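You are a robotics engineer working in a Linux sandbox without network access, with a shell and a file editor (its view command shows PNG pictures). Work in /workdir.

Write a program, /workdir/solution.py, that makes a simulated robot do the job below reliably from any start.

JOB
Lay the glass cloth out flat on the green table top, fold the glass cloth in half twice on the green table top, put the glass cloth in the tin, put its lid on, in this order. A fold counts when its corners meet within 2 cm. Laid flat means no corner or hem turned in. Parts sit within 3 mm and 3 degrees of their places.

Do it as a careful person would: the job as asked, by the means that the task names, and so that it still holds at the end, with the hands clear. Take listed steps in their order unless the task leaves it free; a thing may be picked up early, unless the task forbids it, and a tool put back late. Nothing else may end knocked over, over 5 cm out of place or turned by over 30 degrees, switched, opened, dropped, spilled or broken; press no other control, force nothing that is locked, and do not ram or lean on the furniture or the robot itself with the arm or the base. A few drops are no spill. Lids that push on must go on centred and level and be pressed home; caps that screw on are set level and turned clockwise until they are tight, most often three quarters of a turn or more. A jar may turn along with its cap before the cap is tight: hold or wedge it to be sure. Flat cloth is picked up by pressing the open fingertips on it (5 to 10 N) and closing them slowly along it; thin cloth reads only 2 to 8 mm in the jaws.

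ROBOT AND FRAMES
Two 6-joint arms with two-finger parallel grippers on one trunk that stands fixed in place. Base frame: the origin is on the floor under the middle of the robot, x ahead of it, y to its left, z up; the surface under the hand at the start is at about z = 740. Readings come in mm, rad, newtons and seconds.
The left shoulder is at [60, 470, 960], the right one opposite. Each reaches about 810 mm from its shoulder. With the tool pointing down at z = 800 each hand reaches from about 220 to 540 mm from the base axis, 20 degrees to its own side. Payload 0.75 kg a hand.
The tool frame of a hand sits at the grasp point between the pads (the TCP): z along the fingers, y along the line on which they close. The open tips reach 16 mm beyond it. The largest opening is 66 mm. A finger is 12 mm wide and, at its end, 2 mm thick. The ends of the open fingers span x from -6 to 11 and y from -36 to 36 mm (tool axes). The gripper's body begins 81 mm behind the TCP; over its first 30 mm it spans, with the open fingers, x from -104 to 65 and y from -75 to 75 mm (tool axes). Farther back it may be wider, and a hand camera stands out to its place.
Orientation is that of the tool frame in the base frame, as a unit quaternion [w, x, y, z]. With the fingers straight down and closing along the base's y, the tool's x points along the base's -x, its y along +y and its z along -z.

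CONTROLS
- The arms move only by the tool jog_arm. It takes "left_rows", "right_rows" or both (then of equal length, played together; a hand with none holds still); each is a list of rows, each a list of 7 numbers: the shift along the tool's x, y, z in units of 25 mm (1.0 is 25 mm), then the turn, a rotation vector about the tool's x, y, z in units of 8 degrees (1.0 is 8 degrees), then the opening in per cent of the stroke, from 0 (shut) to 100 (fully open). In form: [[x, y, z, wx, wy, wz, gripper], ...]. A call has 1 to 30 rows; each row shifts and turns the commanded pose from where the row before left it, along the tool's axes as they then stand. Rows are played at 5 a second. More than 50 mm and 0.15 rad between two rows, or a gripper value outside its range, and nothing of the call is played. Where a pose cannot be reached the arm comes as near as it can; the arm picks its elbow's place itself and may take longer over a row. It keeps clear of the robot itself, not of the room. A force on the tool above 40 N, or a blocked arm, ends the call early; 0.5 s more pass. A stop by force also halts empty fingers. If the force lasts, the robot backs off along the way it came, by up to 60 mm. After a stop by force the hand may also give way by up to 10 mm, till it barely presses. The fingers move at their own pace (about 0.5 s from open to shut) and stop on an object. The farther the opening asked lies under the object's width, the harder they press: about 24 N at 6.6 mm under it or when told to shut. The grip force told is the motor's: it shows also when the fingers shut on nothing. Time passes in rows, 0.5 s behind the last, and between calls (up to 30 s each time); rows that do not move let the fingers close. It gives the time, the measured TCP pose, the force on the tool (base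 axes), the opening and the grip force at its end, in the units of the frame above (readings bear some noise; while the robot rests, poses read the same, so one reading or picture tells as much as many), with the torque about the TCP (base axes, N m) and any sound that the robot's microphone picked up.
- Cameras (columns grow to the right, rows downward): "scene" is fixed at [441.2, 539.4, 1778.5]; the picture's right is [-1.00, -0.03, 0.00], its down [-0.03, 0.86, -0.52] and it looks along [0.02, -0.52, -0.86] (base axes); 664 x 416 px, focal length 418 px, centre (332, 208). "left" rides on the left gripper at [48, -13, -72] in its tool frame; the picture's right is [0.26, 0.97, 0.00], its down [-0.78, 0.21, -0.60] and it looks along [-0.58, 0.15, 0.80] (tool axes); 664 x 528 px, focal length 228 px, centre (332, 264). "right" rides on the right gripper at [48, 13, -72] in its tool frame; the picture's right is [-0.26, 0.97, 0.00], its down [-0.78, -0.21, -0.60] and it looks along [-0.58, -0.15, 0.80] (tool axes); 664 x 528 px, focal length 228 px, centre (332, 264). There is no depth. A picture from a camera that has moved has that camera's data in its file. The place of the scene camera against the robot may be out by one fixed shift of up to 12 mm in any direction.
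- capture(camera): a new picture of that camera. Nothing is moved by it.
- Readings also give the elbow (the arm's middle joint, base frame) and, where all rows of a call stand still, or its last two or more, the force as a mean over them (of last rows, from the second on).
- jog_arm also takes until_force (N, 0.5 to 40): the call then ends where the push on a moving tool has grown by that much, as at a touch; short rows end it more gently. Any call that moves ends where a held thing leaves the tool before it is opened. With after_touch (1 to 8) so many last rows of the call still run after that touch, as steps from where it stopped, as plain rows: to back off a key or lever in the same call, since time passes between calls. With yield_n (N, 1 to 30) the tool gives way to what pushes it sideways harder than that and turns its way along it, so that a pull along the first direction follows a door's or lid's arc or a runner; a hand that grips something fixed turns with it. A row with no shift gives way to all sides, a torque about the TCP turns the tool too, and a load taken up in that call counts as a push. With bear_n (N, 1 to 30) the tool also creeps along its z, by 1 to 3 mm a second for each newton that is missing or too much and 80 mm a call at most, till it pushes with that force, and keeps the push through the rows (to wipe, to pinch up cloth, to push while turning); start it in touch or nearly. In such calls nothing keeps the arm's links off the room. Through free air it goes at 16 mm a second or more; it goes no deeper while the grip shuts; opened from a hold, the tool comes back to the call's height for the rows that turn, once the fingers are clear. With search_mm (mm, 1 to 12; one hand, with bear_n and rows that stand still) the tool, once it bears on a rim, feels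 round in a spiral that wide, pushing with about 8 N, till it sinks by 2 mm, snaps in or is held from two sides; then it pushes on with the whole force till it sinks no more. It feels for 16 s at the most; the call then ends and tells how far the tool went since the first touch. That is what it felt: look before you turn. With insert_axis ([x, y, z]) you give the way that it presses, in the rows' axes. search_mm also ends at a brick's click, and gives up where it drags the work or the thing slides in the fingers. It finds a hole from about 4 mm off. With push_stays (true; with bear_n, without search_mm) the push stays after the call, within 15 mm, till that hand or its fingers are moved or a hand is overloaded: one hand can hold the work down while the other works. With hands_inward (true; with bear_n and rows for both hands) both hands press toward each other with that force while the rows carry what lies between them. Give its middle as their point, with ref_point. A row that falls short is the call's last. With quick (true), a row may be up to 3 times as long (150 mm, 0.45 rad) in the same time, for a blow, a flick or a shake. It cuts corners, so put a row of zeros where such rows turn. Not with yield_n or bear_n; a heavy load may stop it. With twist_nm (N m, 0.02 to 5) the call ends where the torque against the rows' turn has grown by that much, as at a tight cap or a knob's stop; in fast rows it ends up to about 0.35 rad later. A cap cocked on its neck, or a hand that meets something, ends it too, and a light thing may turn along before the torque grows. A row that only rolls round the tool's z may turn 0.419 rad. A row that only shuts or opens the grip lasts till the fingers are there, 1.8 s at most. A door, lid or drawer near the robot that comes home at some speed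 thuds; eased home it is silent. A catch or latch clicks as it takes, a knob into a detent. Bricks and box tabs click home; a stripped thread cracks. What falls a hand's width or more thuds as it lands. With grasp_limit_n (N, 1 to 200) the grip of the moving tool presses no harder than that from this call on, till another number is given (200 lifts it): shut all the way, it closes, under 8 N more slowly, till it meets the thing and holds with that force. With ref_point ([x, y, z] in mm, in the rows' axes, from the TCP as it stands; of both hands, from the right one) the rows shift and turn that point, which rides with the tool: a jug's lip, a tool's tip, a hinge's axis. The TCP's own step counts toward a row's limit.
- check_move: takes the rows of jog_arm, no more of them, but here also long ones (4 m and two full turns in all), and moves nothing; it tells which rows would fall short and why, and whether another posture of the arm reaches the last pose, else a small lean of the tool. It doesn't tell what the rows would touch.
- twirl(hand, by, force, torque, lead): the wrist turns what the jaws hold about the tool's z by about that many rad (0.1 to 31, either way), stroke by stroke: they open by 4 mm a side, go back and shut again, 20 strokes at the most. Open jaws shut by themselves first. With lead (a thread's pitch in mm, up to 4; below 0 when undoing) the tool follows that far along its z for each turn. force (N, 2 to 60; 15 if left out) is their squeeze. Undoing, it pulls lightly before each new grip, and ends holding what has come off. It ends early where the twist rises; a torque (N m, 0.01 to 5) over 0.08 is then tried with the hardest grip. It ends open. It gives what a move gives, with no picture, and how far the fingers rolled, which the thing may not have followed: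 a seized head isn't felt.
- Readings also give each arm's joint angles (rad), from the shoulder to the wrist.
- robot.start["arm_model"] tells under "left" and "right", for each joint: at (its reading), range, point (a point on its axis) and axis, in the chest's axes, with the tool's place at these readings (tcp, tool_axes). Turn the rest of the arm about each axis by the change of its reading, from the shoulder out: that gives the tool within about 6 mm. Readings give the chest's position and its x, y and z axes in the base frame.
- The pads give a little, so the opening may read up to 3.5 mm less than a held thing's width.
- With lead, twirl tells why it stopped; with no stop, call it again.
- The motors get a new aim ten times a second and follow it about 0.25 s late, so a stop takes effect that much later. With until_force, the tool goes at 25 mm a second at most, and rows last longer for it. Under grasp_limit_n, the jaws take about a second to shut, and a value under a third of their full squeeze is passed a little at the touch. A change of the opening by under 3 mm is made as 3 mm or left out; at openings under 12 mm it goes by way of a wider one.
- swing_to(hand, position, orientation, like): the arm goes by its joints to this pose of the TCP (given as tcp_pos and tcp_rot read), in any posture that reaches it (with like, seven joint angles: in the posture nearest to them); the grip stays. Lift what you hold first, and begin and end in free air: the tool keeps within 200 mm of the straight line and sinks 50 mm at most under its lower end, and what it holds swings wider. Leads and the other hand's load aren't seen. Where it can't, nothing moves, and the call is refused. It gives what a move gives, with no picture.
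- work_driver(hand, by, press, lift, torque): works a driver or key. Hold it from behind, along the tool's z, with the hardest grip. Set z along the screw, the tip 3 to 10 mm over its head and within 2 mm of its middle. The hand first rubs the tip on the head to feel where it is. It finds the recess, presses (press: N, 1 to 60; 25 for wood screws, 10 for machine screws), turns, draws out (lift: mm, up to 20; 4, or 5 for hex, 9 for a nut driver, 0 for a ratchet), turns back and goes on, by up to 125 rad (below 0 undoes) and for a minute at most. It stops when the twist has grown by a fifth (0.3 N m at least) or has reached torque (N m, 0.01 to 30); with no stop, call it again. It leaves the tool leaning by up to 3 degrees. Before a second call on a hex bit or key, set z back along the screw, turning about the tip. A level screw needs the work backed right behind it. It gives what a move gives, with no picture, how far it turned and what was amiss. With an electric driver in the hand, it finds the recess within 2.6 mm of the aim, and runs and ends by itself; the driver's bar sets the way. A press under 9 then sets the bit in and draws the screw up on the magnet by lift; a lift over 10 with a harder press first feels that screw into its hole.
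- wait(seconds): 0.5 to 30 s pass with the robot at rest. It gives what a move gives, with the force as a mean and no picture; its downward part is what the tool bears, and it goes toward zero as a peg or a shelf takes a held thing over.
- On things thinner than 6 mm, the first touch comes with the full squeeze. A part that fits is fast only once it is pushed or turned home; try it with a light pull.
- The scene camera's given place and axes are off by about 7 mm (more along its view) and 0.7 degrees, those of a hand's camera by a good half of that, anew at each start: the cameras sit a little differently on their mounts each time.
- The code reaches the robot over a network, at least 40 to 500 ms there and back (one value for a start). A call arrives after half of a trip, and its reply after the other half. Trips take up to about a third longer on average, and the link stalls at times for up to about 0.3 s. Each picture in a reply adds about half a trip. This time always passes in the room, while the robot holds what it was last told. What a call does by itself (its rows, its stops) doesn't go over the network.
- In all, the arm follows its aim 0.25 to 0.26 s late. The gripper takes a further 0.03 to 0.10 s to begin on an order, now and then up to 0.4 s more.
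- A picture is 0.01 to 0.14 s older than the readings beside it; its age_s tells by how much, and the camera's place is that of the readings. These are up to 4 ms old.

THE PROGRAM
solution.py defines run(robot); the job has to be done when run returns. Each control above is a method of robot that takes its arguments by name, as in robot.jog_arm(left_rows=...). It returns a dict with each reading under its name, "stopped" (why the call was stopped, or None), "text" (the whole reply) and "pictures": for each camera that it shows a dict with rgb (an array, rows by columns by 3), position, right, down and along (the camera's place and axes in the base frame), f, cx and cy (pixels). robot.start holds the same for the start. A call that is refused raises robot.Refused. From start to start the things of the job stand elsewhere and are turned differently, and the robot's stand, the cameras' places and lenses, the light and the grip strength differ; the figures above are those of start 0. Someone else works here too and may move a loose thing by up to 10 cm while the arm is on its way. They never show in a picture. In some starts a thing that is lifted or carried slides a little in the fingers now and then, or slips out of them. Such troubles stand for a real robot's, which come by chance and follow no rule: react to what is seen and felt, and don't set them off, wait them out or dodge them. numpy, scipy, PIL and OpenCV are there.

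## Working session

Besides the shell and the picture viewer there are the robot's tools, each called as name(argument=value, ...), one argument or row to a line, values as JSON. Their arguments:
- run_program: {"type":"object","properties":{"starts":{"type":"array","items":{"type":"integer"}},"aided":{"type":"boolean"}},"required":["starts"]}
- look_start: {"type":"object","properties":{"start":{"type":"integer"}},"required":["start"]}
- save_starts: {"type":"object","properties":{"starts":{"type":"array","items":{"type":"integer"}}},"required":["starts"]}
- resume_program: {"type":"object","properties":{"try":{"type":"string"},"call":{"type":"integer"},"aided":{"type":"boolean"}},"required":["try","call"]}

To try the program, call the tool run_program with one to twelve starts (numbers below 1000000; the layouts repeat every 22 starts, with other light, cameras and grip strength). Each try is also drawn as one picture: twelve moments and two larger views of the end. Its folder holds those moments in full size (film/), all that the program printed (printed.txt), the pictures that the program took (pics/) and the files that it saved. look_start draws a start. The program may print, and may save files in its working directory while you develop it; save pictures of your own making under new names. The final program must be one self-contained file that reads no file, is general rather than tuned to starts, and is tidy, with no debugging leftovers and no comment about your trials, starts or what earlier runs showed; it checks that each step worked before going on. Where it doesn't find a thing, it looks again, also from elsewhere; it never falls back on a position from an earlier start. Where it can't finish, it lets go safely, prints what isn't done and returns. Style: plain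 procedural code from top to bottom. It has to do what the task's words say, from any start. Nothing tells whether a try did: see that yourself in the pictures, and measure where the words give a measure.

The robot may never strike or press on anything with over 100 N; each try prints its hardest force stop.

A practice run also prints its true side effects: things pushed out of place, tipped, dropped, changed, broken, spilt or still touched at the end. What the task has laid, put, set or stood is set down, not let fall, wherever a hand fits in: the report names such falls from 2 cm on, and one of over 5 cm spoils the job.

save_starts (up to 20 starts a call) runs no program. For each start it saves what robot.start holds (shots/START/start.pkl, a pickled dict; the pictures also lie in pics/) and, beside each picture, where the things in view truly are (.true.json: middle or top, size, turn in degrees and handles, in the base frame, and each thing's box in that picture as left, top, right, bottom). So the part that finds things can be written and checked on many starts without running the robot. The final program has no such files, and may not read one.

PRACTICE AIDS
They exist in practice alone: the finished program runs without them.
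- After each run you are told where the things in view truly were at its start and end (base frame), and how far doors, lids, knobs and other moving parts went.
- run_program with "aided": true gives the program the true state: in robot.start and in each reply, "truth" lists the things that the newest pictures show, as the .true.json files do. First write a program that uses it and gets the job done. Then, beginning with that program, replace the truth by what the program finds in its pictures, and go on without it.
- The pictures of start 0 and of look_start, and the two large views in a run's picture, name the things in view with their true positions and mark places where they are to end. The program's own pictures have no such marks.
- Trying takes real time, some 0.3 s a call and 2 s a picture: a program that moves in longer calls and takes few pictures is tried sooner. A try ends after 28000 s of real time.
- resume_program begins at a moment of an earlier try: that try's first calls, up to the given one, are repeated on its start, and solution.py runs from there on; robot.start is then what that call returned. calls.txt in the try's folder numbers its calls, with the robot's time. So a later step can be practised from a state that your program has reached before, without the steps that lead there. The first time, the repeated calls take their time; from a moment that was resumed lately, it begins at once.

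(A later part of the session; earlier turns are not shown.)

View /workdir/view/a.png

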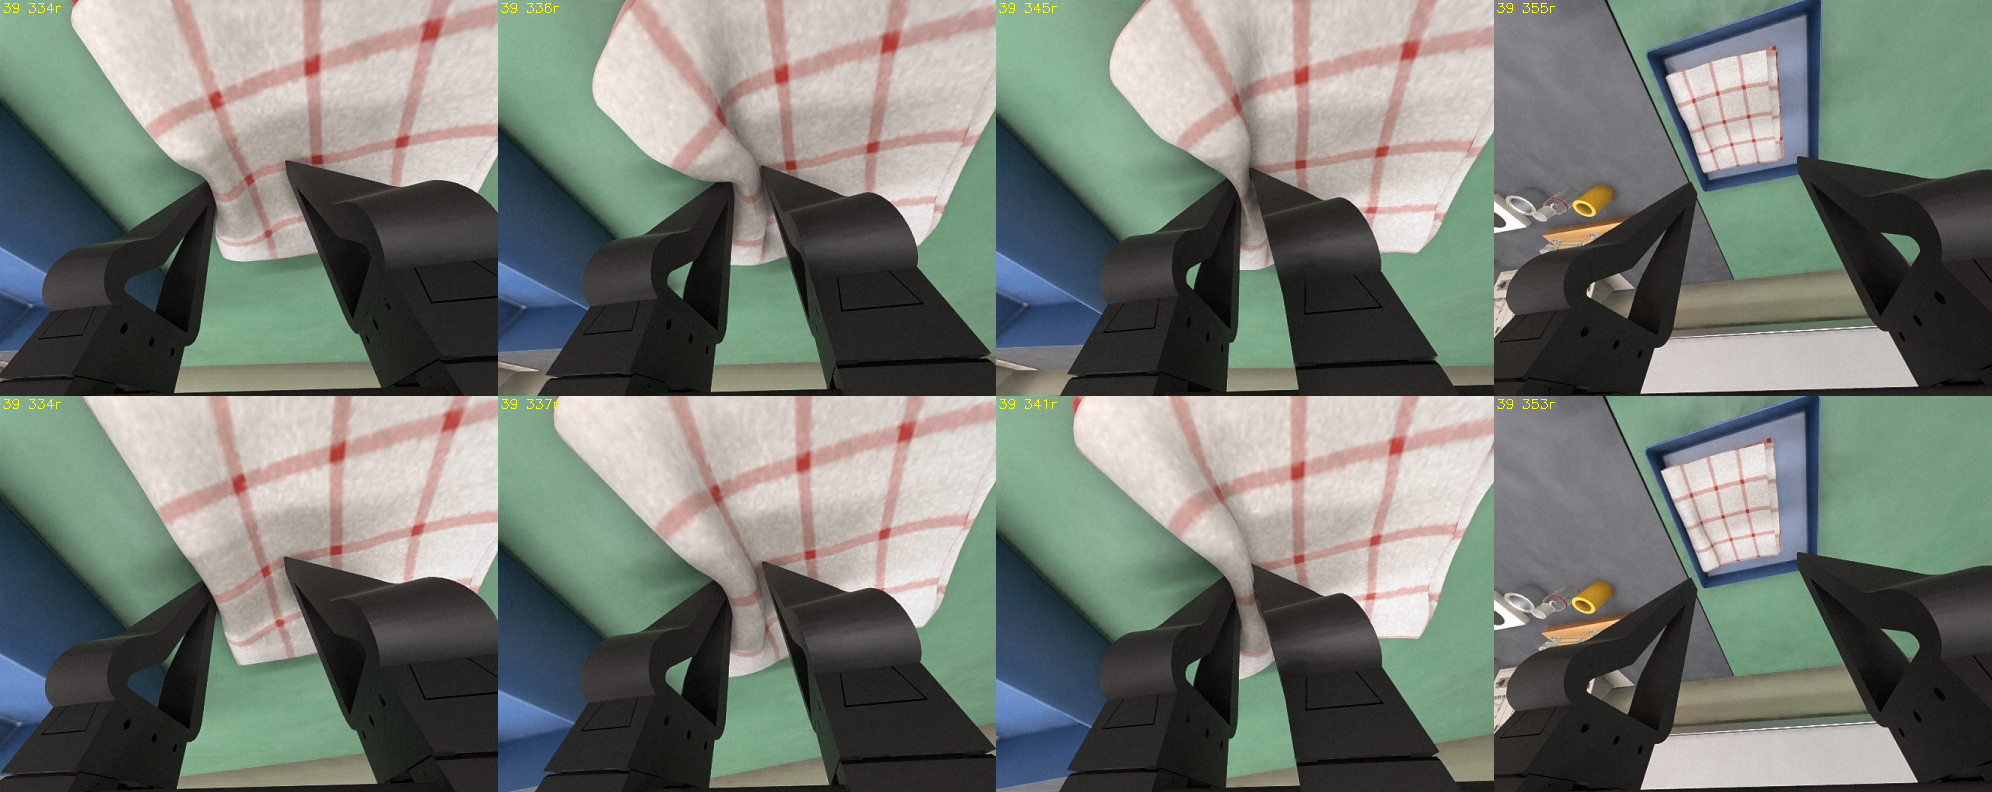

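```bash
cd /workdir; cat dev/reg.py | head -30; python3 dev/reg.py 049 050 2>&1 | cut -c1-220; for s in 049_start0 049_start2 049_start8 049_start7 050_start29 050_start36 050_start41 050_start39; do echo "== $s"; grep -e ENDS -e ' lower ' -e AIM -e stroke runs/$s/log.txt | tail -12 | grep -v -e 'ENDS back' | cut -c1-175; done
```

```text
import sys,re,glob,numpy as np
rows=[]
num=lambda s:[float(v) for v in re.findall(r'-?\d+\.?\d*',s)]
for d in sorted(sum((glob.glob('/workdir/runs/%s_start*'%r) for r in sys.argv[1:]),[])):
    L=open(d+'/log.txt').read().split('\n')
    for i,l in enumerate(L):
        if ' ENDS brushed' not in l: continue
        P=L[:i+1]; last=lambda k:max(j for j,x in enumerate(P) if k in x)
        try: il,io,ila,iu=last('ENDS lifted'),last('ENDS out'),last('ENDS laid'),last('ENDS up')
        except ValueError: continue
        if not il<io<ila<iu: continue
        h=l.split()[3]; f=lambda j:num(P[j].split('top')[1])
        b=f(i)
        if max(abs(b[0]),abs(b[3]))>60: continue
        drag=[num(x.split('[')[1].split(']')[0]) for x in P[il:io] if '  . '+h in x][0]
        drag2=[num(x.split('[')[1].split(']')[0]) for x in P[il:io] if '  . ' in x and '  . '+h not in x][0]
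        low=num(P[last(' lower ')].split('lower')[1]); est=low[0] if h=='l' else low[2]
        side=num(P[max(j for j,x in enumerate(P[:il]) if 'folded?' in x)].split('folded?')[1])[:4]
        o,la,u=f(io),f(ila),f(iu)
        ref=o[19]; tipl=la[16]+la[19]
        O=max(b[0],b[3]); T=min(b[0],b[3]); moved=u[19]-la[19]
        rows.append([O,T,tipl,drag[0],drag[2],ref,est,(side[0]+side[2])/2,moved,la[18],max(o[6],o[9])])
        print(d.split('/')[-1].ljust(12),h,'O %3.0f T %3.0f tipl %5.1f drag %5.1f %5.1f | %5.1f ref %3.0f est %5.1f tot %5.1f moved %3.0f zl %2.0f'%(O,T,tipl,drag[0],drag[2],drag2[2],ref,est,(side[0]+side[2])/2,moved,la[18]),
          ' A %5.1f'%(O+moved-(tipl-est)),' F %5.1f'%(est-drag[0]+.6*(drag[2]-915)-(side[0]+side[2])/2+350))
049_start0   l O  26 T   2 tipl 399.0 drag 220.8 921.0 | 921.0 ref 424 est 428.3 tot 353.0 moved   0 zl 19  A  55.3  F 208.1
049_start1   l O  22 T  20 tipl 406.0 drag 220.8 920.9 | 922.4 ref 430 est 432.7 tot 356.1 moved   0 zl 22  A  48.7  F 209.3
049_start10  l O  30 T  14 tipl 395.0 drag 219.1 921.5 | 923.3 ref 431 est 424.6 tot 347.7 moved   1 zl 17  A  60.6  F 211.7
049_start2   l O  28 T  26 tipl 391.0 drag 220.2 923.6 | 923.1 ref 412 est 418.1 tot 350.9 moved   2 zl 19  A  57.1  F 202.2
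049_start3   l O  26 T   6 tipl 401.0 drag 221.2 921.2 | 922.2 ref 429 est 430.0 tot 356.2 moved   1 zl 17  A  56.0  F 206.3
049_start4   l O  20 T   2 tipl 404.0 drag 221.6 922.1 | 920.3 ref 432 est 434.2 tot 352.9 moved   1 zl 18  A  51.2  F 214.0
049_start5   r O  16 T   6 tipl 407.0 drag 220.3 921.1 | 922.5 ref 440 est 436.7 tot 358.9 moved   0 zl 17  A  45.7  F 211.2
049_start6   l O  23 T  19 tipl 411.0 drag 222.9 921.4 | 921.1 ref 448 est 442.1 tot 355.1 moved   0 zl 17  A  54.1  F 218.0
049_start7   r O   2 T  -4 tipl 405.0 drag 222.4 921.0 | 922.7 ref 434 est 432.8 tot 356.9 moved   0 zl 19  A  29.8  F 207.1
049_start8   r O  -6 T -12 tipl 420.0 drag 217.6 910.3 | 915.5 ref 454 est 449.0 tot 339.2 moved  12 zl  7  A  35.0  F 239.4
049_start9   l O  19 T  16 tipl 422.0 drag 221.2 921.6 | 921.1 ref 447 est 450.7 tot 348.1 moved  -1 zl 18  A  46.7  F 235.3
050_start29  r O  -9 T -14 tipl 426.0 drag 220.4 918.1 | 916.0 ref 452 est 453.6 tot 357.6 moved   0 zl 17  A  18.6  F 227.5
050_start35  l O  -3 T  -8 tipl 424.0 drag 221.2 919.6 | 921.4 ref 452 est 455.3 tot 344.4 moved   2 zl 18  A  30.3  F 242.4
050_start36  l O  -1 T  -6 tipl 418.0 drag 221.0 923.0 | 921.4 ref 450 est 449.3 tot 355.9 moved  -1 zl 18  A  29.3  F 227.2
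050_start37  l O  11 T   1 tipl 403.0 drag 221.7 921.2 | 925.1 ref 431 est 431.8 tot 358.1 moved   2 zl 18  A  41.8  F 205.7
050_start38  l O   6 T -17 tipl 415.0 drag 213.6 918.1 | 900.0 ref 434 est 442.0 tot 354.9 moved   2 zl 18  A  35.0  F 225.4
050_start39  l O  10 T  -2 tipl 412.0 drag 221.0 921.6 | 920.6 ref 439 est 440.0 tot 347.3 moved   0 zl 17  A  38.0  F 225.7
050_start41  l O  16 T   0 tipl 397.0 drag 217.0 922.9 | 918.8 ref 422 est 425.9 tot 350.8 moved   0 zl 17  A  44.9  F 212.9
== 049_start0
244.5 ENDS taken l top (-4 10 11) (-4 2 18) low (319 27 -1) (320 26 -9) hp 11 lp 8 max 326 xy 325 tip (0 0 0) ref (300 38 750) g (2.70 4.6)
246.1 ENDS lifted l top (-3 11 12) (-3 2 19) low (288 26 -43) (289 25 -51) hp 11 lp 8 max 301 xy 293 tip (0 0 0) ref (331 39 792) g (2.30 4.6)
253.3 ENDS out l top (-78 -12 123) (-74 -20 130) low (0 0 9) (0 0 1) hp 11 lp 8 max 151 xy 79 tip (-80 -24 114) ref (424 62 740) g (2.30 4.6)
253.3 lower [428.3 66.1] [443.9 -110.2] 5.8 181
258.3 ENDS laid l top (-25 -2 25) (-21 -8 32) low (0 0 8) (0 0 1) hp 10 lp 7 max 39 xy 25 tip (-26 -16 19) ref (425 64 740) g (2.70 4.6)
258.3 AIM [1.43 4.3 -0.00] ([-3.4 -1.29 4.0] [1.79 2.89 1.52])
261.1 ENDS up l top (1 -5 10) (26 -7 1) low (0 0 7) (0 0 1) hp 27 lp 6 max 28 xy 27 tip (0 -13 60) ref (425 64 740) g (28.5 27.4)
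267.8 ENDS pressed l top (0 -3 10) (26 -6 1) low (0 0 6) (0 0 1) hp 27 lp 5 max 27 xy 27 tip (-44 -21 7) ref (426 63 740) g (11.4 11.4)
267.8 stroke left 69.9
267.8 stroke right 44.0
270.5 ENDS brushed l top (2 -2 9) (26 -6 1) low (0 0 6) (0 0 1) hp 27 lp 5 max 28 xy 28 tip (-17 -25 7) ref (416 68 740) g (65.4 40.7)
272.0 ENDS done l top (0 -3 10) (26 -6 1) low (0 0 6) (0 0 1) hp 28 lp 5 max 28 xy 28 tip (-13 21 84) ref (416 70 740) g (65.4 40.7)
== 049_start2
353.0 ENDS taken l top (-7 8 0) (-7 -2 17) low (317 31 7) (313 28 0) hp 20 lp 9 max 326 xy 326 tip (0 0 0) ref (298 60 749) g (6.2 7.1)
355.2 ENDS lifted l top (-6 9 0) (-5 -1 17) low (286 30 -38) (282 27 -45) hp 20 lp 9 max 298 xy 293 tip (0 0 0) ref (329 61 794) g (6.2 7.0)
364.5 ENDS out l top (-72 -18 115) (-64 -28 131) low (2 2 16) (-2 -2 9) hp 21 lp 9 max 139 xy 77 tip (-68 -27 116) ref (412 86 740) g (4.8 6.2)
364.5 lower [418.1 92.3] [430.7 -83.7] 4.0 181
371.3 ENDS laid l top (-26 -5 18) (-17 -14 34) low (2 1 13) (-2 -1 8) hp 20 lp 7 max 33 xy 29 tip (-21 -13 19) ref (412 88 740) g (4.6 4.8)
371.3 AIM [4.0 3.2 -0.00] ([0.14 -0.19 3.9] [0.89 5.5 2.15])
375.1 ENDS up l top (12 -4 22) (26 -8 3) low (2 0 6) (-2 0 4) hp 24 lp 5 max 29 xy 29 tip (-3 -11 58) ref (414 88 740) g (27.6 27.7)
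382.7 ENDS pressed l top (12 -4 21) (26 -8 3) low (2 0 6) (-2 0 3) hp 23 lp 5 max 29 xy 29 tip (-43 -15 5) ref (414 88 740) g (11.6 11.8)
382.7 stroke left 75.2
382.7 stroke right None
386.9 ENDS brushed l top (26 2 2) (28 2 1) low (2 0 1) (-2 0 1) hp 3 lp 5 max 31 xy 31 tip (-14 -17 4) ref (404 92 740) g (64.5 44.2)
389.0 ENDS done l top (22 2 15) (28 -2 1) low (2 0 4) (-2 0 2) hp 16 lp 5 max 31 xy 31 tip (-13 26 86) ref (406 92 740) g (64.5 44.7)
== 049_start8
275.8 ENDS out r top (-102 20 115) (-101 18 114) low (0 0 4) (0 0 1) hp 2 lp 3 max 154 xy 104 tip (-112 3 103) ref (454 -52 740) g (2.30 2.30)
275.8 lower [442.2 116.1] [450.6 -48.8] 3.2 169
278.2 ENDS out r top (-84 6 112) (-84 4 112) low (0 0 4) (0 0 1) hp 2 lp 3 max 139 xy 85 tip (-95 -13 102) ref (454 -52 740) g (2.30 2.30)
278.2 lower [441.6 122.4] [449.0 -49.1] 3.1 177
282.9 ENDS laid r top (-26 10 14) (-26 8 13) low (0 0 9) (0 0 1) hp 2 lp 8 max 32 xy 29 tip (-36 -12 7) ref (456 -47 740) g (2.30 2.30)
282.9 AIM [10.0 -1.39 0.00] ([1.03 -3.6 -8.2] [0.58 0.23 -8.3])
285.7 ENDS up r top (-14 2 21) (-9 -1 14) low (0 -1 3) (0 1 1) hp 9 lp 3 max 24 xy 14 tip (-28 -10 46) ref (468 -46 740) g (28.3 28.3)
290.9 ENDS pressed r top (-14 2 22) (-8 -1 14) low (0 -1 3) (0 1 1) hp 10 lp 3 max 25 xy 14 tip (-70 -10 5) ref (470 -44 740) g (12.3 12.4)
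290.9 stroke left 58.1
290.9 stroke right 64.5
293.6 ENDS brushed r top (-12 4 5) (-6 0 2) low (0 0 1) (0 0 1) hp 7 lp 1 max 13 xy 13 tip (-45 -17 5) ref (460 -46 740) g (61.0 54.2)
295.1 ENDS done r top (-12 2 14) (-6 0 8) low (0 0 3) (0 0 1) hp 9 lp 2 max 17 xy 12 tip (-38 24 69) ref (456 -56 740) g (61.4 54.8)
== 049_start7
277.0 ENDS taken r top (-3 8 7) (-2 7 5) low (323 13 -3) (319 27 -6) hp 2 lp 15 max 326 xy 326 tip (0 0 0) ref (299 -66 747) g (3.0 2.00)
279.3 ENDS lifted r top (-2 8 8) (-1 7 6) low (290 11 -47) (286 25 -50) hp 2 lp 15 max 297 xy 292 tip (0 0 0) ref (332 -68 791) g (3.0 2.00)
288.4 ENDS out r top (-84 3 121) (-84 2 120) low (2 -7 4) (-2 7 1) hp 1 lp 15 max 146 xy 87 tip (-86 -6 114) ref (434 -72 740) g (3.0 1.70)
288.4 lower [431.4 77.5] [432.8 -80.9] 0.88 166
295.7 ENDS laid r top (-28 3 26) (-28 3 24) low (2 -7 5) (-2 7 1) hp 2 lp 15 max 37 xy 31 tip (-29 -6 19) ref (434 -72 740) g (3.0 1.70)
295.7 AIM [1.17 -4.4 -0.00] ([-1.86 -7.1 1.80] [0.59 0.71 4.0])
299.8 ENDS up r top (3 12 9) (-4 12 7) low (2 -8 2) (-2 8 1) hp 7 lp 16 max 21 xy 20 tip (-4 -9 60) ref (434 -72 740) g (28.1 27.7)
307.6 ENDS pressed r top (2 11 10) (-6 9 9) low (3 -6 3) (-3 6 1) hp 8 lp 14 max 18 xy 17 tip (-48 -12 7) ref (435 -74 740) g (12.2 11.6)
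307.6 stroke left 63.9
307.6 stroke right 54.4
312.2 ENDS brushed r top (2 10 2) (-4 12 3) low (2 -6 1) (-2 6 1) hp 6 lp 14 max 20 xy 20 tip (-27 -15 6) ref (426 -74 740) g (51.5 60.7)
314.4 ENDS done r top (2 10 3) (-4 12 3) low (2 -6 3) (-2 6 1) hp 6 lp 13 max 19 xy 19 tip (-23 28 85) ref (424 -79 740) g (51.8 60.4)
== 050_start29
345.5 ENDS out r top (-125 -21 113) (-103 -2 123) low (-1 0 12) (1 0 7) hp 31 lp 5 max 166 xy 128 tip (-109 -17 112) ref (452 -71 740) g (2.90 1.90)
345.5 lower [449.6 103.8] [455.1 -73.5] 2.01 181
348.3 ENDS out r top (-102 -18 114) (-80 1 122) low (-1 0 12) (1 0 7) hp 30 lp 5 max 150 xy 105 tip (-86 -15 112) ref (452 -71 740) g (2.90 1.90)
348.3 lower [449.5 104.4] [453.6 -73.6] 2.15 183
353.7 ENDS laid r top (-40 -13 24) (-20 6 23) low (-2 -1 15) (2 1 7) hp 28 lp 9 max 47 xy 44 tip (-26 -12 17) ref (452 -71 740) g (3.0 1.90)
353.7 AIM left=[9.4 -2.42 7.9] right=[5.9 -7.6 -0.73] ([-2.29 -4.7 0.18] [1.30 0.54 0.07])
357.1 ENDS up r top (-20 -6 25) (-8 3 10) low (0 0 10) (0 0 7) hp 21 lp 3 max 28 xy 21 tip (-7 -17 55) ref (452 -72 740) g (28.1 27.9)
362.3 ENDS pressed r top (-20 -6 24) (-8 2 8) low (0 0 8) (0 0 6) hp 22 lp 2 max 28 xy 22 tip (-49 -17 7) ref (454 -72 740) g (12.0 12.0)
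362.3 stroke left 53.0 4.6
362.3 stroke right 52.8 4.3
365.4 ENDS brushed r top (-14 0 17) (-9 2 3) low (-1 0 3) (1 0 1) hp 15 lp 3 max 22 xy 15 tip (-30 -21 6) ref (446 -72 740) g (49.9 50.0)
367.0 ENDS done r top (-14 0 19) (-10 4 6) low (0 0 6) (0 0 5) hp 14 lp 2 max 21 xy 15 tip (-25 21 80) ref (444 -76 740) g (49.8 50.2)
== 050_start36
419.8 ENDS taken l top (3 8 8) (2 3 3) low (341 4 -11) (338 -1 1) hp 7 lp 13 max 339 xy 339 tip (0 0 0) ref (282 62 752) g (2.30 1.80)
421.8 ENDS lifted l top (3 7 9) (2 2 4) low (311 3 -54) (308 -2 -42) hp 7 lp 13 max 314 xy 309 tip (0 0 0) ref (312 63 795) g (2.10 1.80)
430.2 ENDS out l top (-100 -4 122) (-104 -10 119) low (2 2 1) (-2 -2 13) hp 7 lp 13 max 158 xy 106 tip (-107 -10 116) ref (450 74 740) g (2.10 1.80)
430.2 lower [449.3 77.3] [446.4 -97.6] 0.08 179
436.6 ENDS laid l top (-26 -2 22) (-28 -8 21) low (2 2 1) (-2 -2 11) hp 7 lp 11 max 37 xy 32 tip (-34 -12 18) ref (452 74 740) g (2.10 1.80)
436.6 AIM left=[3.1 4.0 -3.2] right=[3.2 0.37 -0.62] ([-2.52 -0.23 0.91] [0.19 2.91 -0.71])
440.3 ENDS up l top (-2 -8 16) (-7 -10 16) low (1 2 1) (-1 -2 14) hp 5 lp 14 max 21 xy 14 tip (-3 -8 61) ref (451 74 740) g (28.1 27.8)
447.5 ENDS pressed l top (-2 -8 13) (-7 -8 14) low (1 2 1) (-1 -2 11) hp 5 lp 11 max 18 xy 13 tip (-49 -12 7) ref (451 74 740) g (12.2 11.7)
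447.5 stroke left 49.5 2.47
447.5 stroke right 41.8 -4.5
451.3 ENDS brushed l top (-1 -10 2) (-6 -10 3) low (0 2 1) (0 -2 1) hp 5 lp 3 max 14 xy 13 tip (-33 -17 7) ref (443 76 740) g (46.3 38.7)
453.3 ENDS done l top (0 -10 10) (-6 -8 11) low (0 2 1) (0 -2 10) hp 6 lp 10 max 15 xy 12 tip (-28 26 86) ref (440 79 740) g (46.3 39.0)
== 050_start41
300.1 ENDS taken l top (-7 10 25) (-8 21 8) low (323 31 -5) (322 30 -7) hp 20 lp 2 max 332 xy 331 tip (0 0 0) ref (292 63 750) g (2.60 6.3)
302.4 ENDS lifted l top (-4 10 26) (-7 21 9) low (293 27 -45) (292 26 -46) hp 20 lp 2 max 306 xy 300 tip (0 0 0) ref (321 67 790) g (2.60 6.3)
311.8 ENDS out l top (-70 -22 135) (-80 -14 120) low (0 0 5) (0 0 4) hp 20 lp 2 max 150 xy 81 tip (-78 -36 114) ref (422 100 740) g (2.60 4.3)
311.8 lower [425.9 102.6] [438.8 -78.5] 4.6 187
318.9 ENDS laid l top (-16 -4 36) (-28 6 22) low (0 0 6) (0 0 4) hp 20 lp 2 max 36 xy 28 tip (-25 -17 17) ref (422 100 740) g (2.60 4.3)
318.9 AIM left=[5.2 1.84 -2.48] right=[5.9 -2.57 -0.26] ([-0.16 -1.57 -0.38] [1.32 4.2 0.19])
322.7 ENDS up l top (18 14 2) (0 14 2) low (0 0 2) (0 0 1) hp 17 lp 2 max 23 xy 23 tip (-4 -13 55) ref (422 100 740) g (27.7 28.4)
332.0 ENDS pressed l top (17 14 2) (0 14 2) low (1 0 2) (-1 0 1) hp 17 lp 2 max 23 xy 23 tip (-43 -18 6) ref (423 100 740) g (11.6 12.2)
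332.0 stroke left 68.2 20.7
332.0 stroke right 61.5 12.5
336.3 ENDS brushed l top (16 16 2) (0 14 3) low (0 0 2) (0 0 1) hp 16 lp 2 max 23 xy 23 tip (-14 -20 5) ref (410 100 740) g (65.0 57.8)
338.6 ENDS done l top (18 16 2) (0 16 2) low (0 0 2) (0 0 1) hp 18 lp 2 max 25 xy 25 tip (-13 29 83) ref (412 102 740) g (64.4 58.1)
== 050_start39
229.9 ENDS taken l top (0 15 12) (1 9 19) low (327 52 -1) (326 54 -3) hp 9 lp 3 max 329 xy 329 tip (0 0 0) ref (286 48 746) g (3.0 2.50)
231.5 ENDS lifted l top (1 14 12) (2 7 19) low (295 48 -46) (293 50 -48) hp 10 lp 3 max 303 xy 296 tip (0 0 0) ref (318 52 791) g (3.0 2.50)
238.5 ENDS out l top (-86 -8 124) (-83 -14 130) low (1 -2 5) (-1 2 3) hp 9 lp 4 max 152 xy 87 tip (-93 -21 112) ref (439 72 740) g (2.90 2.50)
238.5 lower [440.0 69.6] [450.6 -95.5] 3.8 171
243.7 ENDS laid l top (-19 -10 26) (-14 -14 33) low (1 0 4) (-1 0 3) hp 9 lp 2 max 36 xy 22 tip (-27 -23 17) ref (439 74 740) g (3.0 2.50)
243.7 AIM left=[3.9 1.78 -0.35] right=[4.1 -2.04 0.10] ([-0.15 -1.98 0.27] [-2.38 3.1 0.72])
246.7 ENDS up l top (-5 -12 20) (9 -8 9) low (1 0 2) (-1 0 1) hp 18 lp 2 max 23 xy 15 tip (-2 -19 58) ref (439 74 740) g (28.1 27.6)
253.1 ENDS pressed l top (-4 -11 10) (11 -7 8) low (1 -1 2) (-1 1 1) hp 16 lp 3 max 16 xy 16 tip (-47 -24 5) ref (439 73 740) g (12.3 11.6)
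253.1 stroke left 55.0 5.5
253.1 stroke right 48.7 1.93
256.0 ENDS brushed l top (-2 -12 8) (10 -6 9) low (1 0 2) (-1 0 1) hp 13 lp 2 max 15 xy 13 tip (-28 -29 5) ref (431 76 740) g (51.7 45.2)
257.6 ENDS done l top (-4 -8 11) (10 -6 8) low (1 0 2) (-1 0 1) hp 15 lp 2 max 15 xy 14 tip (-27 20 84) ref (430 80 740) g (51.7 45.4)
```

```bash
cd /workdir; for s in 33 27 40 38; do echo "== $s"; grep -e ROUND -e 'flat?' -e ' lay ' -e EMPTY -e SLIPP -e TURN -e ' pull ' runs/050_start$s/log.txt | awk '$1<470' | cut -c1-150; done; awk '/ lay /{n++; c=0} {c++} n>=3 && n<=4 && c<=14 && / \. r/' runs/050_start33/log.txt | cut -c1-130
```

```text
== 33
 30.6 ROUND 0 0 area 0.21
 30.6 flat? False
 30.6 flat? False
 30.6 pull left [350.8 -12.7] [328.2 115.3]
 50.3 EMPTY (left)
 76.9 ROUND 0 1 area 0.25
 76.9 flat? False
 76.9 flat? False
108.4 lay 700.0 268.0
124.1 ROUND 0 2 area 1.02
124.1 flat? ([351.5 338.6 349.9 362.7] [2.27 14.3 2.30 9.5] [4.3 5.9 2.94 1.29])
124.1 flat? ([351.5 338.6 349.9 362.7] [2.27 14.3 2.30 9.5] [4.3 5.9 2.94 1.29])
154.0 lay 172.8 610.0
170.2 ROUND 0 3 area 1.04
170.2 flat? ([356.1 351.1 353.5 356.7] [1.93 20.0 3.1 3.4] [2.82 1.34 3.3 1.22])
170.2 flat? ([356.1 351.1 353.5 356.7] [1.93 20.0 3.1 3.4] [2.82 1.34 3.3 1.22])
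203.0 lay 700.0 268.0
219.1 ROUND 0 4 area 1.05
219.1 flat? ([358.4 353.3 351.2 357.7] [4.0 27.3 0.61 5.0] [7.9 6.7 2.72 0.89])
219.1 flat? ([358.4 353.3 351.2 357.7] [4.0 27.3 0.61 5.0] [7.9 6.7 2.72 0.89])
248.8 lay 172.8 610.0
264.2 ROUND 0 5 area 1.05
264.2 flat? ([352.3 354.8 355.2 358.3] [2.35 20.7 6.8 4.7] [2.42 1.01 3.7 1.78])
264.2 flat? ([352.3 354.8 355.2 358.3] [2.35 20.7 6.8 4.7] [2.42 1.01 3.7 1.78])
293.5 lay 172.8 610.0
309.6 ROUND 0 6 area 1.04
309.6 flat? ([356.0 353.6 352.7 353.1] [3.7 22.7 3.8 2.57] [2.65 0.89 3.3 1.84])
309.6 flat? ([356.0 353.6 352.7 353.1] [3.7 22.7 3.8 2.57] [2.65 0.89 3.3 1.84])
334.7 lay 172.8 610.0
350.4 ROUND 0 6 area 1.04
350.4 flat? ([353.4 353.3 352.4 358.6] [2.56 22.3 5.7 2.94] [2.62 1.26 3.2 1.78])
350.4 flat? ([353.4 353.3 352.4 358.6] [2.56 22.3 5.7 2.94] [2.62 1.26 3.2 1.78])
383.0 lay 700.0 268.0
401.3 ROUND 0 6 area 1.00
401.3 flat? ([344.2 332.8 352.9 363.0] [4.5 7.8 12.5 10.6] [2.22 4.0 2.94 1.41])
440.4 ROUND 1 6 area 0.53
440.4 flat? False
462.1 ROUND 1 6 area 0.52
462.1 flat? False
== 27
 28.0 ROUND 0 0 area 0.26
 28.0 flat? False
 28.0 flat? False
 28.0 pull right [473.1 -18.0] [408.1 -130.6]
 61.5 ROUND 0 1 area 0.40
 61.5 flat? False
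 61.5 flat? False
 94.3 lay 700.0 268.0
110.4 ROUND 0 2 area 0.88
110.4 flat? False
110.4 flat? False
139.3 lay 171.8 610.0
153.7 ROUND 0 3 area 0.96
153.7 flat? ([338.3 352.7 305.6 352.1] [0.64 2.35 -0.26 -3.0] [1.73 1.31 1.56 9.3])
153.7 flat? ([338.3 352.7 305.6 352.1] [0.64 2.35 -0.26 -3.0] [1.73 1.31 1.56 9.3])
181.6 lay 700.0 268.0
196.4 ROUND 0 4 area 0.95
196.4 flat? ([341.2 355.0 300.4 353.7] [1.30 -0.25 2.09 2.88] [1.64 0.94 1.03 3.5])
196.4 flat? ([341.2 355.0 300.4 353.7] [1.30 -0.25 2.09 2.88] [1.64 0.94 1.03 3.5])
225.2 lay 171.8 610.0
245.2 ROUND 0 5 area 0.91
245.2 flat? ([363.2 307.4 355.4 304.6] [24.6 3.3 3.3 7.1] [2.14 1.22 1.43 1.63])
245.2 flat? ([363.2 307.4 355.4 304.6] [24.6 3.3 3.3 7.1] [2.14 1.22 1.43 1.63])
273.1 lay 700.0 268.0
289.3 ROUND 0 6 area 0.87
289.3 flat? False
289.3 flat? False
317.6 lay 700.0 268.0
333.2 ROUND 0 6 area 1.05
333.2 flat? ([353.8 357.6 362.3 354.8] [17.5 9.3 6.7 21.9] [1.68 1.31 2.35 4.2])
333.2 flat? ([353.8 357.6 362.3 354.8] [17.5 9.3 6.7 21.9] [1.68 1.31 2.35 4.2])
357.7 lay 171.8 610.0
372.7 ROUND 0 6 area 0.96
372.7 flat? ([362.5 328.1 356.0 317.2] [17.7 4.3 4.4 7.7] [2.24 1.13 1.92 1.28])
372.7 flat? ([362.5 328.1 356.0 317.2] [17.7 4.3 4.4 7.7] [2.24 1.13 1.92 1.28])
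405.3 lay 700.0 268.0
421.9 ROUND 0 6 area 0.93
421.9 flat? ([303.6 355.5 342.7 338.2] [3.9 4.5 12.5 27.5] [2.19 2.94 2.25 6.1])
421.9 flat? ([303.6 355.5 342.7 338.2] [3.9 4.5 12.5 27.5] [2.19 2.94 2.25 6.1])
441.9 EMPTY (right)
459.7 EMPTY (right)
== 40
 28.9 ROUND 0 0 area 0.19
 28.9 flat? False
 28.9 flat? False
 28.9 pull right [394.5 -141.2] [371.9 -13.2]
 60.4 ROUND 0 1 area 0.21
 60.4 flat? False
 60.4 flat? False
 60.4 pull left [402.7 22.3] [425.3 150.3]
 95.7 ROUND 0 2 area 0.22
 95.7 flat? False
 95.7 flat? False
125.4 lay 680.0 268.0
148.8 ROUND 0 3 area 0.67
148.8 flat? False
148.8 flat? False
148.8 TURN [369.2 -93.8] -114.1
167.3 ROUND 0 4 area 0.60
167.3 flat? False
167.3 flat? False
167.3 TURN [398.3 -74.7] -83.7
184.6 ROUND 0 5 area 0.55
184.6 flat? False
184.6 flat? False
217.6 lay 700.0 268.0
233.7 ROUND 0 6 area 1.03
233.7 flat? ([352.7 356.0 349.2 348.6] [13.0 6.8 8.1 1.02] [1.89 1.39 3.6 5.7])
233.7 flat? ([352.7 356.0 349.2 348.6] [13.0 6.8 8.1 1.02] [1.89 1.39 3.6 5.7])
264.4 lay 174.6 610.0
279.8 ROUND 0 6 area 1.04
279.8 flat? ([353.2 352.7 353.4 354.8] [8.5 6.8 7.5 2.29] [1.63 0.87 1.36 1.01])
298.8 EMPTY (right)
312.6 EMPTY (right)
355.0 ROUND 0 6 area 0.96
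355.0 flat? ([354.7 327.6 352.2 322.2] [4.4 7.9 8.3 4.1] [1.23 2.32 1.02 5.2])
355.0 flat? ([354.7 327.6 352.2 322.2] [4.4 7.9 8.3 4.1] [1.23 2.32 1.02 5.2])
386.1 lay 700.0 268.0
401.9 ROUND 0 6 area 1.05
401.9 flat? ([355.2 356.9 350.8 353.4] [3.9 5.4 5.4 3.5] [0.93 1.13 1.40 1.64])
427.9 EMPTY (right)
452.6 EMPTY (right)
== 38
 28.3 ROUND 0 0 area 0.26
 28.3 flat? False
 28.3 flat? False
 28.3 pull left [486.8 47.6] [586.4 -35.9]
 51.5 EMPTY (left)
 80.1 ROUND 0 1 area 0.36
 80.1 flat? False
 80.1 flat? False
 80.1 pull left [430.0 88.9] [330.4 5.3]
113.0 ROUND 0 2 area 0.40
113.0 flat? False
113.0 flat? False
144.2 lay 620.0 268.0
160.2 ROUND 0 3 area 0.83
160.2 flat? False
160.2 flat? False
160.2 TURN [412.3 110.3] -179.4
180.8 ROUND 0 4 area 0.46
180.8 flat? False
180.8 flat? False
213.8 lay 640.0 268.0
229.3 ROUND 0 5 area 1.04
229.3 flat? ([352.0 358.4 357.7 353.1] [0.85 15.7 3.9 11.0] [3.1 2.49 1.73 3.3])
229.3 flat? ([352.0 358.4 357.7 353.1] [0.85 15.7 3.9 11.0] [3.1 2.49 1.73 3.3])
257.7 lay 170.5 610.0
272.2 ROUND 0 6 area 0.93
272.2 flat? ([362.0 308.1 343.9 322.2] [9.7 6.0 4.0 -0.05] [3.3 1.48 4.7 1.05])
272.2 flat? ([362.0 308.1 343.9 322.2] [9.7 6.0 4.0 -0.05] [3.3 1.48 4.7 1.05])
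301.8 lay 660.0 268.0
317.4 ROUND 0 6 area 1.04
317.4 flat? ([357.9 361.8 352.2 343.5] [7.0 4.4 17.3 7.1] [3.3 1.27 1.48 3.3])
317.4 flat? ([357.9 361.8 352.2 343.5] [7.0 4.4 17.3 7.1] [3.3 1.27 1.48 3.3])
346.8 lay 660.0 268.0
362.1 ROUND 0 6 area 1.02
362.1 flat? ([345.1 348.9 356.9 351.2] [1.34 -0.41 17.6 8.7] [3.0 1.39 1.14 4.2])
399.7 ROUND 1 6 area 0.53
399.7 flat? False
421.1 ROUND 1 6 area 0.52
421.1 flat? False
205.2   . r [693.4 -149.9 1113.8] lag [-6.6 5.4 -6.1] hd 5 tl 69 ro 0 F [-7.4 -4.0 -2.50] g 2.40 w667
210.3   . r [275.1 -151.3 750.4] lag [7.1 4.0 3.4] hd 5 tl 1 ro 0 F [2.50 3.6 0.90] g 2.40 w698
211.2   . r [275.2 -151.4 748.5] lag [7.2 3.9 5.5] hd 5 tl 1 ro 0 F [1.80 1.70 1.40] g 2.40 w703
212.7   . r [274.9 -152.9 747.3] lag [6.9 2.39 4.3] hd 5 tl 1 ro 0 F [1.40 0.40 2.30] g 24.5 w709
214.0   . r [271.0 -192.3 744.9] lag [2.97 1.04 -3.1] hd 5 tl 0 ro -0 F [2.50 3.4 -1.90] g 24.5 w715
215.6   . r [267.9 -197.8 824.9] lag [-0.06 -4.5 -5.1] hd 5 tl 0 ro -1 F [0.00 -1.10 -3.0] g 24.5 w720
251.0   . r [174.3 -150.7 1100.5] lag [1.51 1.35 -4.5] hd 2 tl 1 ro -0 F [2.10 5.2 2.80] g 2.40 w833
255.7   . r [610.7 -152.0 749.2] lag [0.68 0.11 2.24] hd 2 tl 20 ro 0 F [4.4 2.00 1.10] g 2.40 w857
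256.6   . r [611.6 -152.1 748.4] lag [1.58 -0.06 5.4] hd 2 tl 20 ro 0 F [0.60 -1.40 2.10] g 2.40 w861
257.9   . r [610.5 -153.2 745.5] lag [0.47 -1.09 2.46] hd 2 tl 20 ro 0 F [-6.4 -4.9 2.00] g 24.5 w865
259.2   . r [606.3 -175.8 744.1] lag [-3.7 14.3 -3.9] hd 3 tl 20 ro 1 F [6.2 7.5 0.90] g 25.0 w871
260.8   . r [606.0 -192.9 812.6] lag [-4.0 -2.81 -17.4] hd 2 tl 18 ro -1 F [-0.60 0.20 -3.1] g 24.5 w876
```

```bash
cd /workdir; python3 - <<'EOF'
import cv2,glob,numpy as np
rows=[]
for s in (27,33,38,40):
    fs=sorted(glob.glob('runs/050_start%d/d*_round.png'%s))[1:10]
    ims=[cv2.resize(cv2.imread(f),(220,220),interpolation=cv2.INTER_AREA) for f in fs]
    while len(ims)<9: ims.append(np.zeros_like(ims[0]))
    rows.append(np.hstack(ims))
cv2.imwrite('view/a.png',np.vstack(rows))
EOF
awk '$1>=279 && $1<=335' runs/050_start40/log.txt | grep -e pressed -e closed -e lifted -e EMPTY -e stripe -e corner -e LOST | cut -c1-150;  awk '$1>=290 && $1<=299' runs/050_start40/log.txt | grep ' \. ' | cut -c1-130
```

```text
282.8 corner left [422.5 88.4] ()
282.8 stripe -5.5 20.0 3.3
282.8 corner right [467.6 -262.0] ()
282.8 stripe -0.50 18.0 2.62
288.5 pressed left=([1.23 0.17 3.6] 7.4) right=([2.04 0.49 1.40] 1.09)
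289.9 pressed left=([1.33 0.17 3.6] 7.1) right=([2.06 0.60 1.15] 10.6)
289.9 stripe -2.50 22.5 4.8
289.9 stripe -2.00 18.9 3.5
297.0 closed left=([-0.16 -2.25 3.7] 2.40) right=([2.66 -0.27 0.74] 0.00)
298.8 lifted (2.20 0.00)
298.8 EMPTY (right)
299.8 corner right [468.2 -262.7] ()
299.8 stripe -16.5 17.1 2.71
305.1 pressed right=([1.15 0.40 1.15] 2.53)
306.5 pressed right=([1.27 0.44 1.13] 10.5)
306.5 stripe 1.50 18.9 2.95
310.8 closed right=([1.83 0.42 0.60] 0.00)
312.6 lifted (0.00)
312.6 EMPTY (right)
313.6 corner right [484.6 -261.1] ()
313.6 stripe -18.0 17.5 2.64
318.9 pressed right=([1.50 -0.28 1.22] 3.5)
320.4 pressed right=([1.81 -0.19 1.18] 11.6)
320.4 stripe 4.5 18.5 3.2
324.4 pressed right=([1.00 -0.15 1.41] 1.95)
325.8 pressed right=([1.18 -0.19 1.29] 10.8)
325.8 stripe 3.5 18.8 3.4
329.9 pressed right=([1.16 0.40 1.13] 1.91)
331.3 pressed right=([1.47 0.49 1.09] 11.5)
331.3 stripe 3.00 18.9 3.4
294.8   . l [426.1 78.4 743.7] lag [3.4 -5.6 11.5] hd -82 tl 1 ro 1 F [-0.10 0.20 7.3] g 23.6 w1058
294.8   . r [466.3 -252.4 741.1] lag [9.4 3.4 11.1] hd 98 tl 1 ro -2 F [-0.80 -0.70 10.9] g 24.5 w1058
295.8   . l [425.8 78.0 743.7] lag [3.1 -6.0 11.5] hd -82 tl 1 ro 1 F [-2.10 2.60 6.5] g 12.4 w1063
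295.8   . r [465.1 -253.0 740.9] lag [8.2 2.82 10.8] hd 98 tl 0 ro -1 F [-0.50 1.30 12.0] g 12.4 w1063
297.0   . l [426.1 77.9 743.7] lag [3.4 -6.1 11.5] hd -82 tl 1 ro 1 F [-3.2 3.6 5.9] g 2.40 w1070
297.0   . r [465.3 -252.9 740.7] lag [8.4 2.85 10.7] hd 98 tl 1 ro -1 F [0.50 0.10 12.2] g 0.00 w1070
298.8   . l [422.3 81.5 749.2] lag [-4.0 1.32 -4.8] hd -82 tl -0 ro -1 F [-1.50 1.60 -0.50] g 2.20 w1079
298.8   . r [459.6 -256.6 744.8] lag [-3.1 -3.9 -9.2] hd 98 tl -0 ro 1 F [0.20 0.80 -3.0] g 0.00 w1079
```

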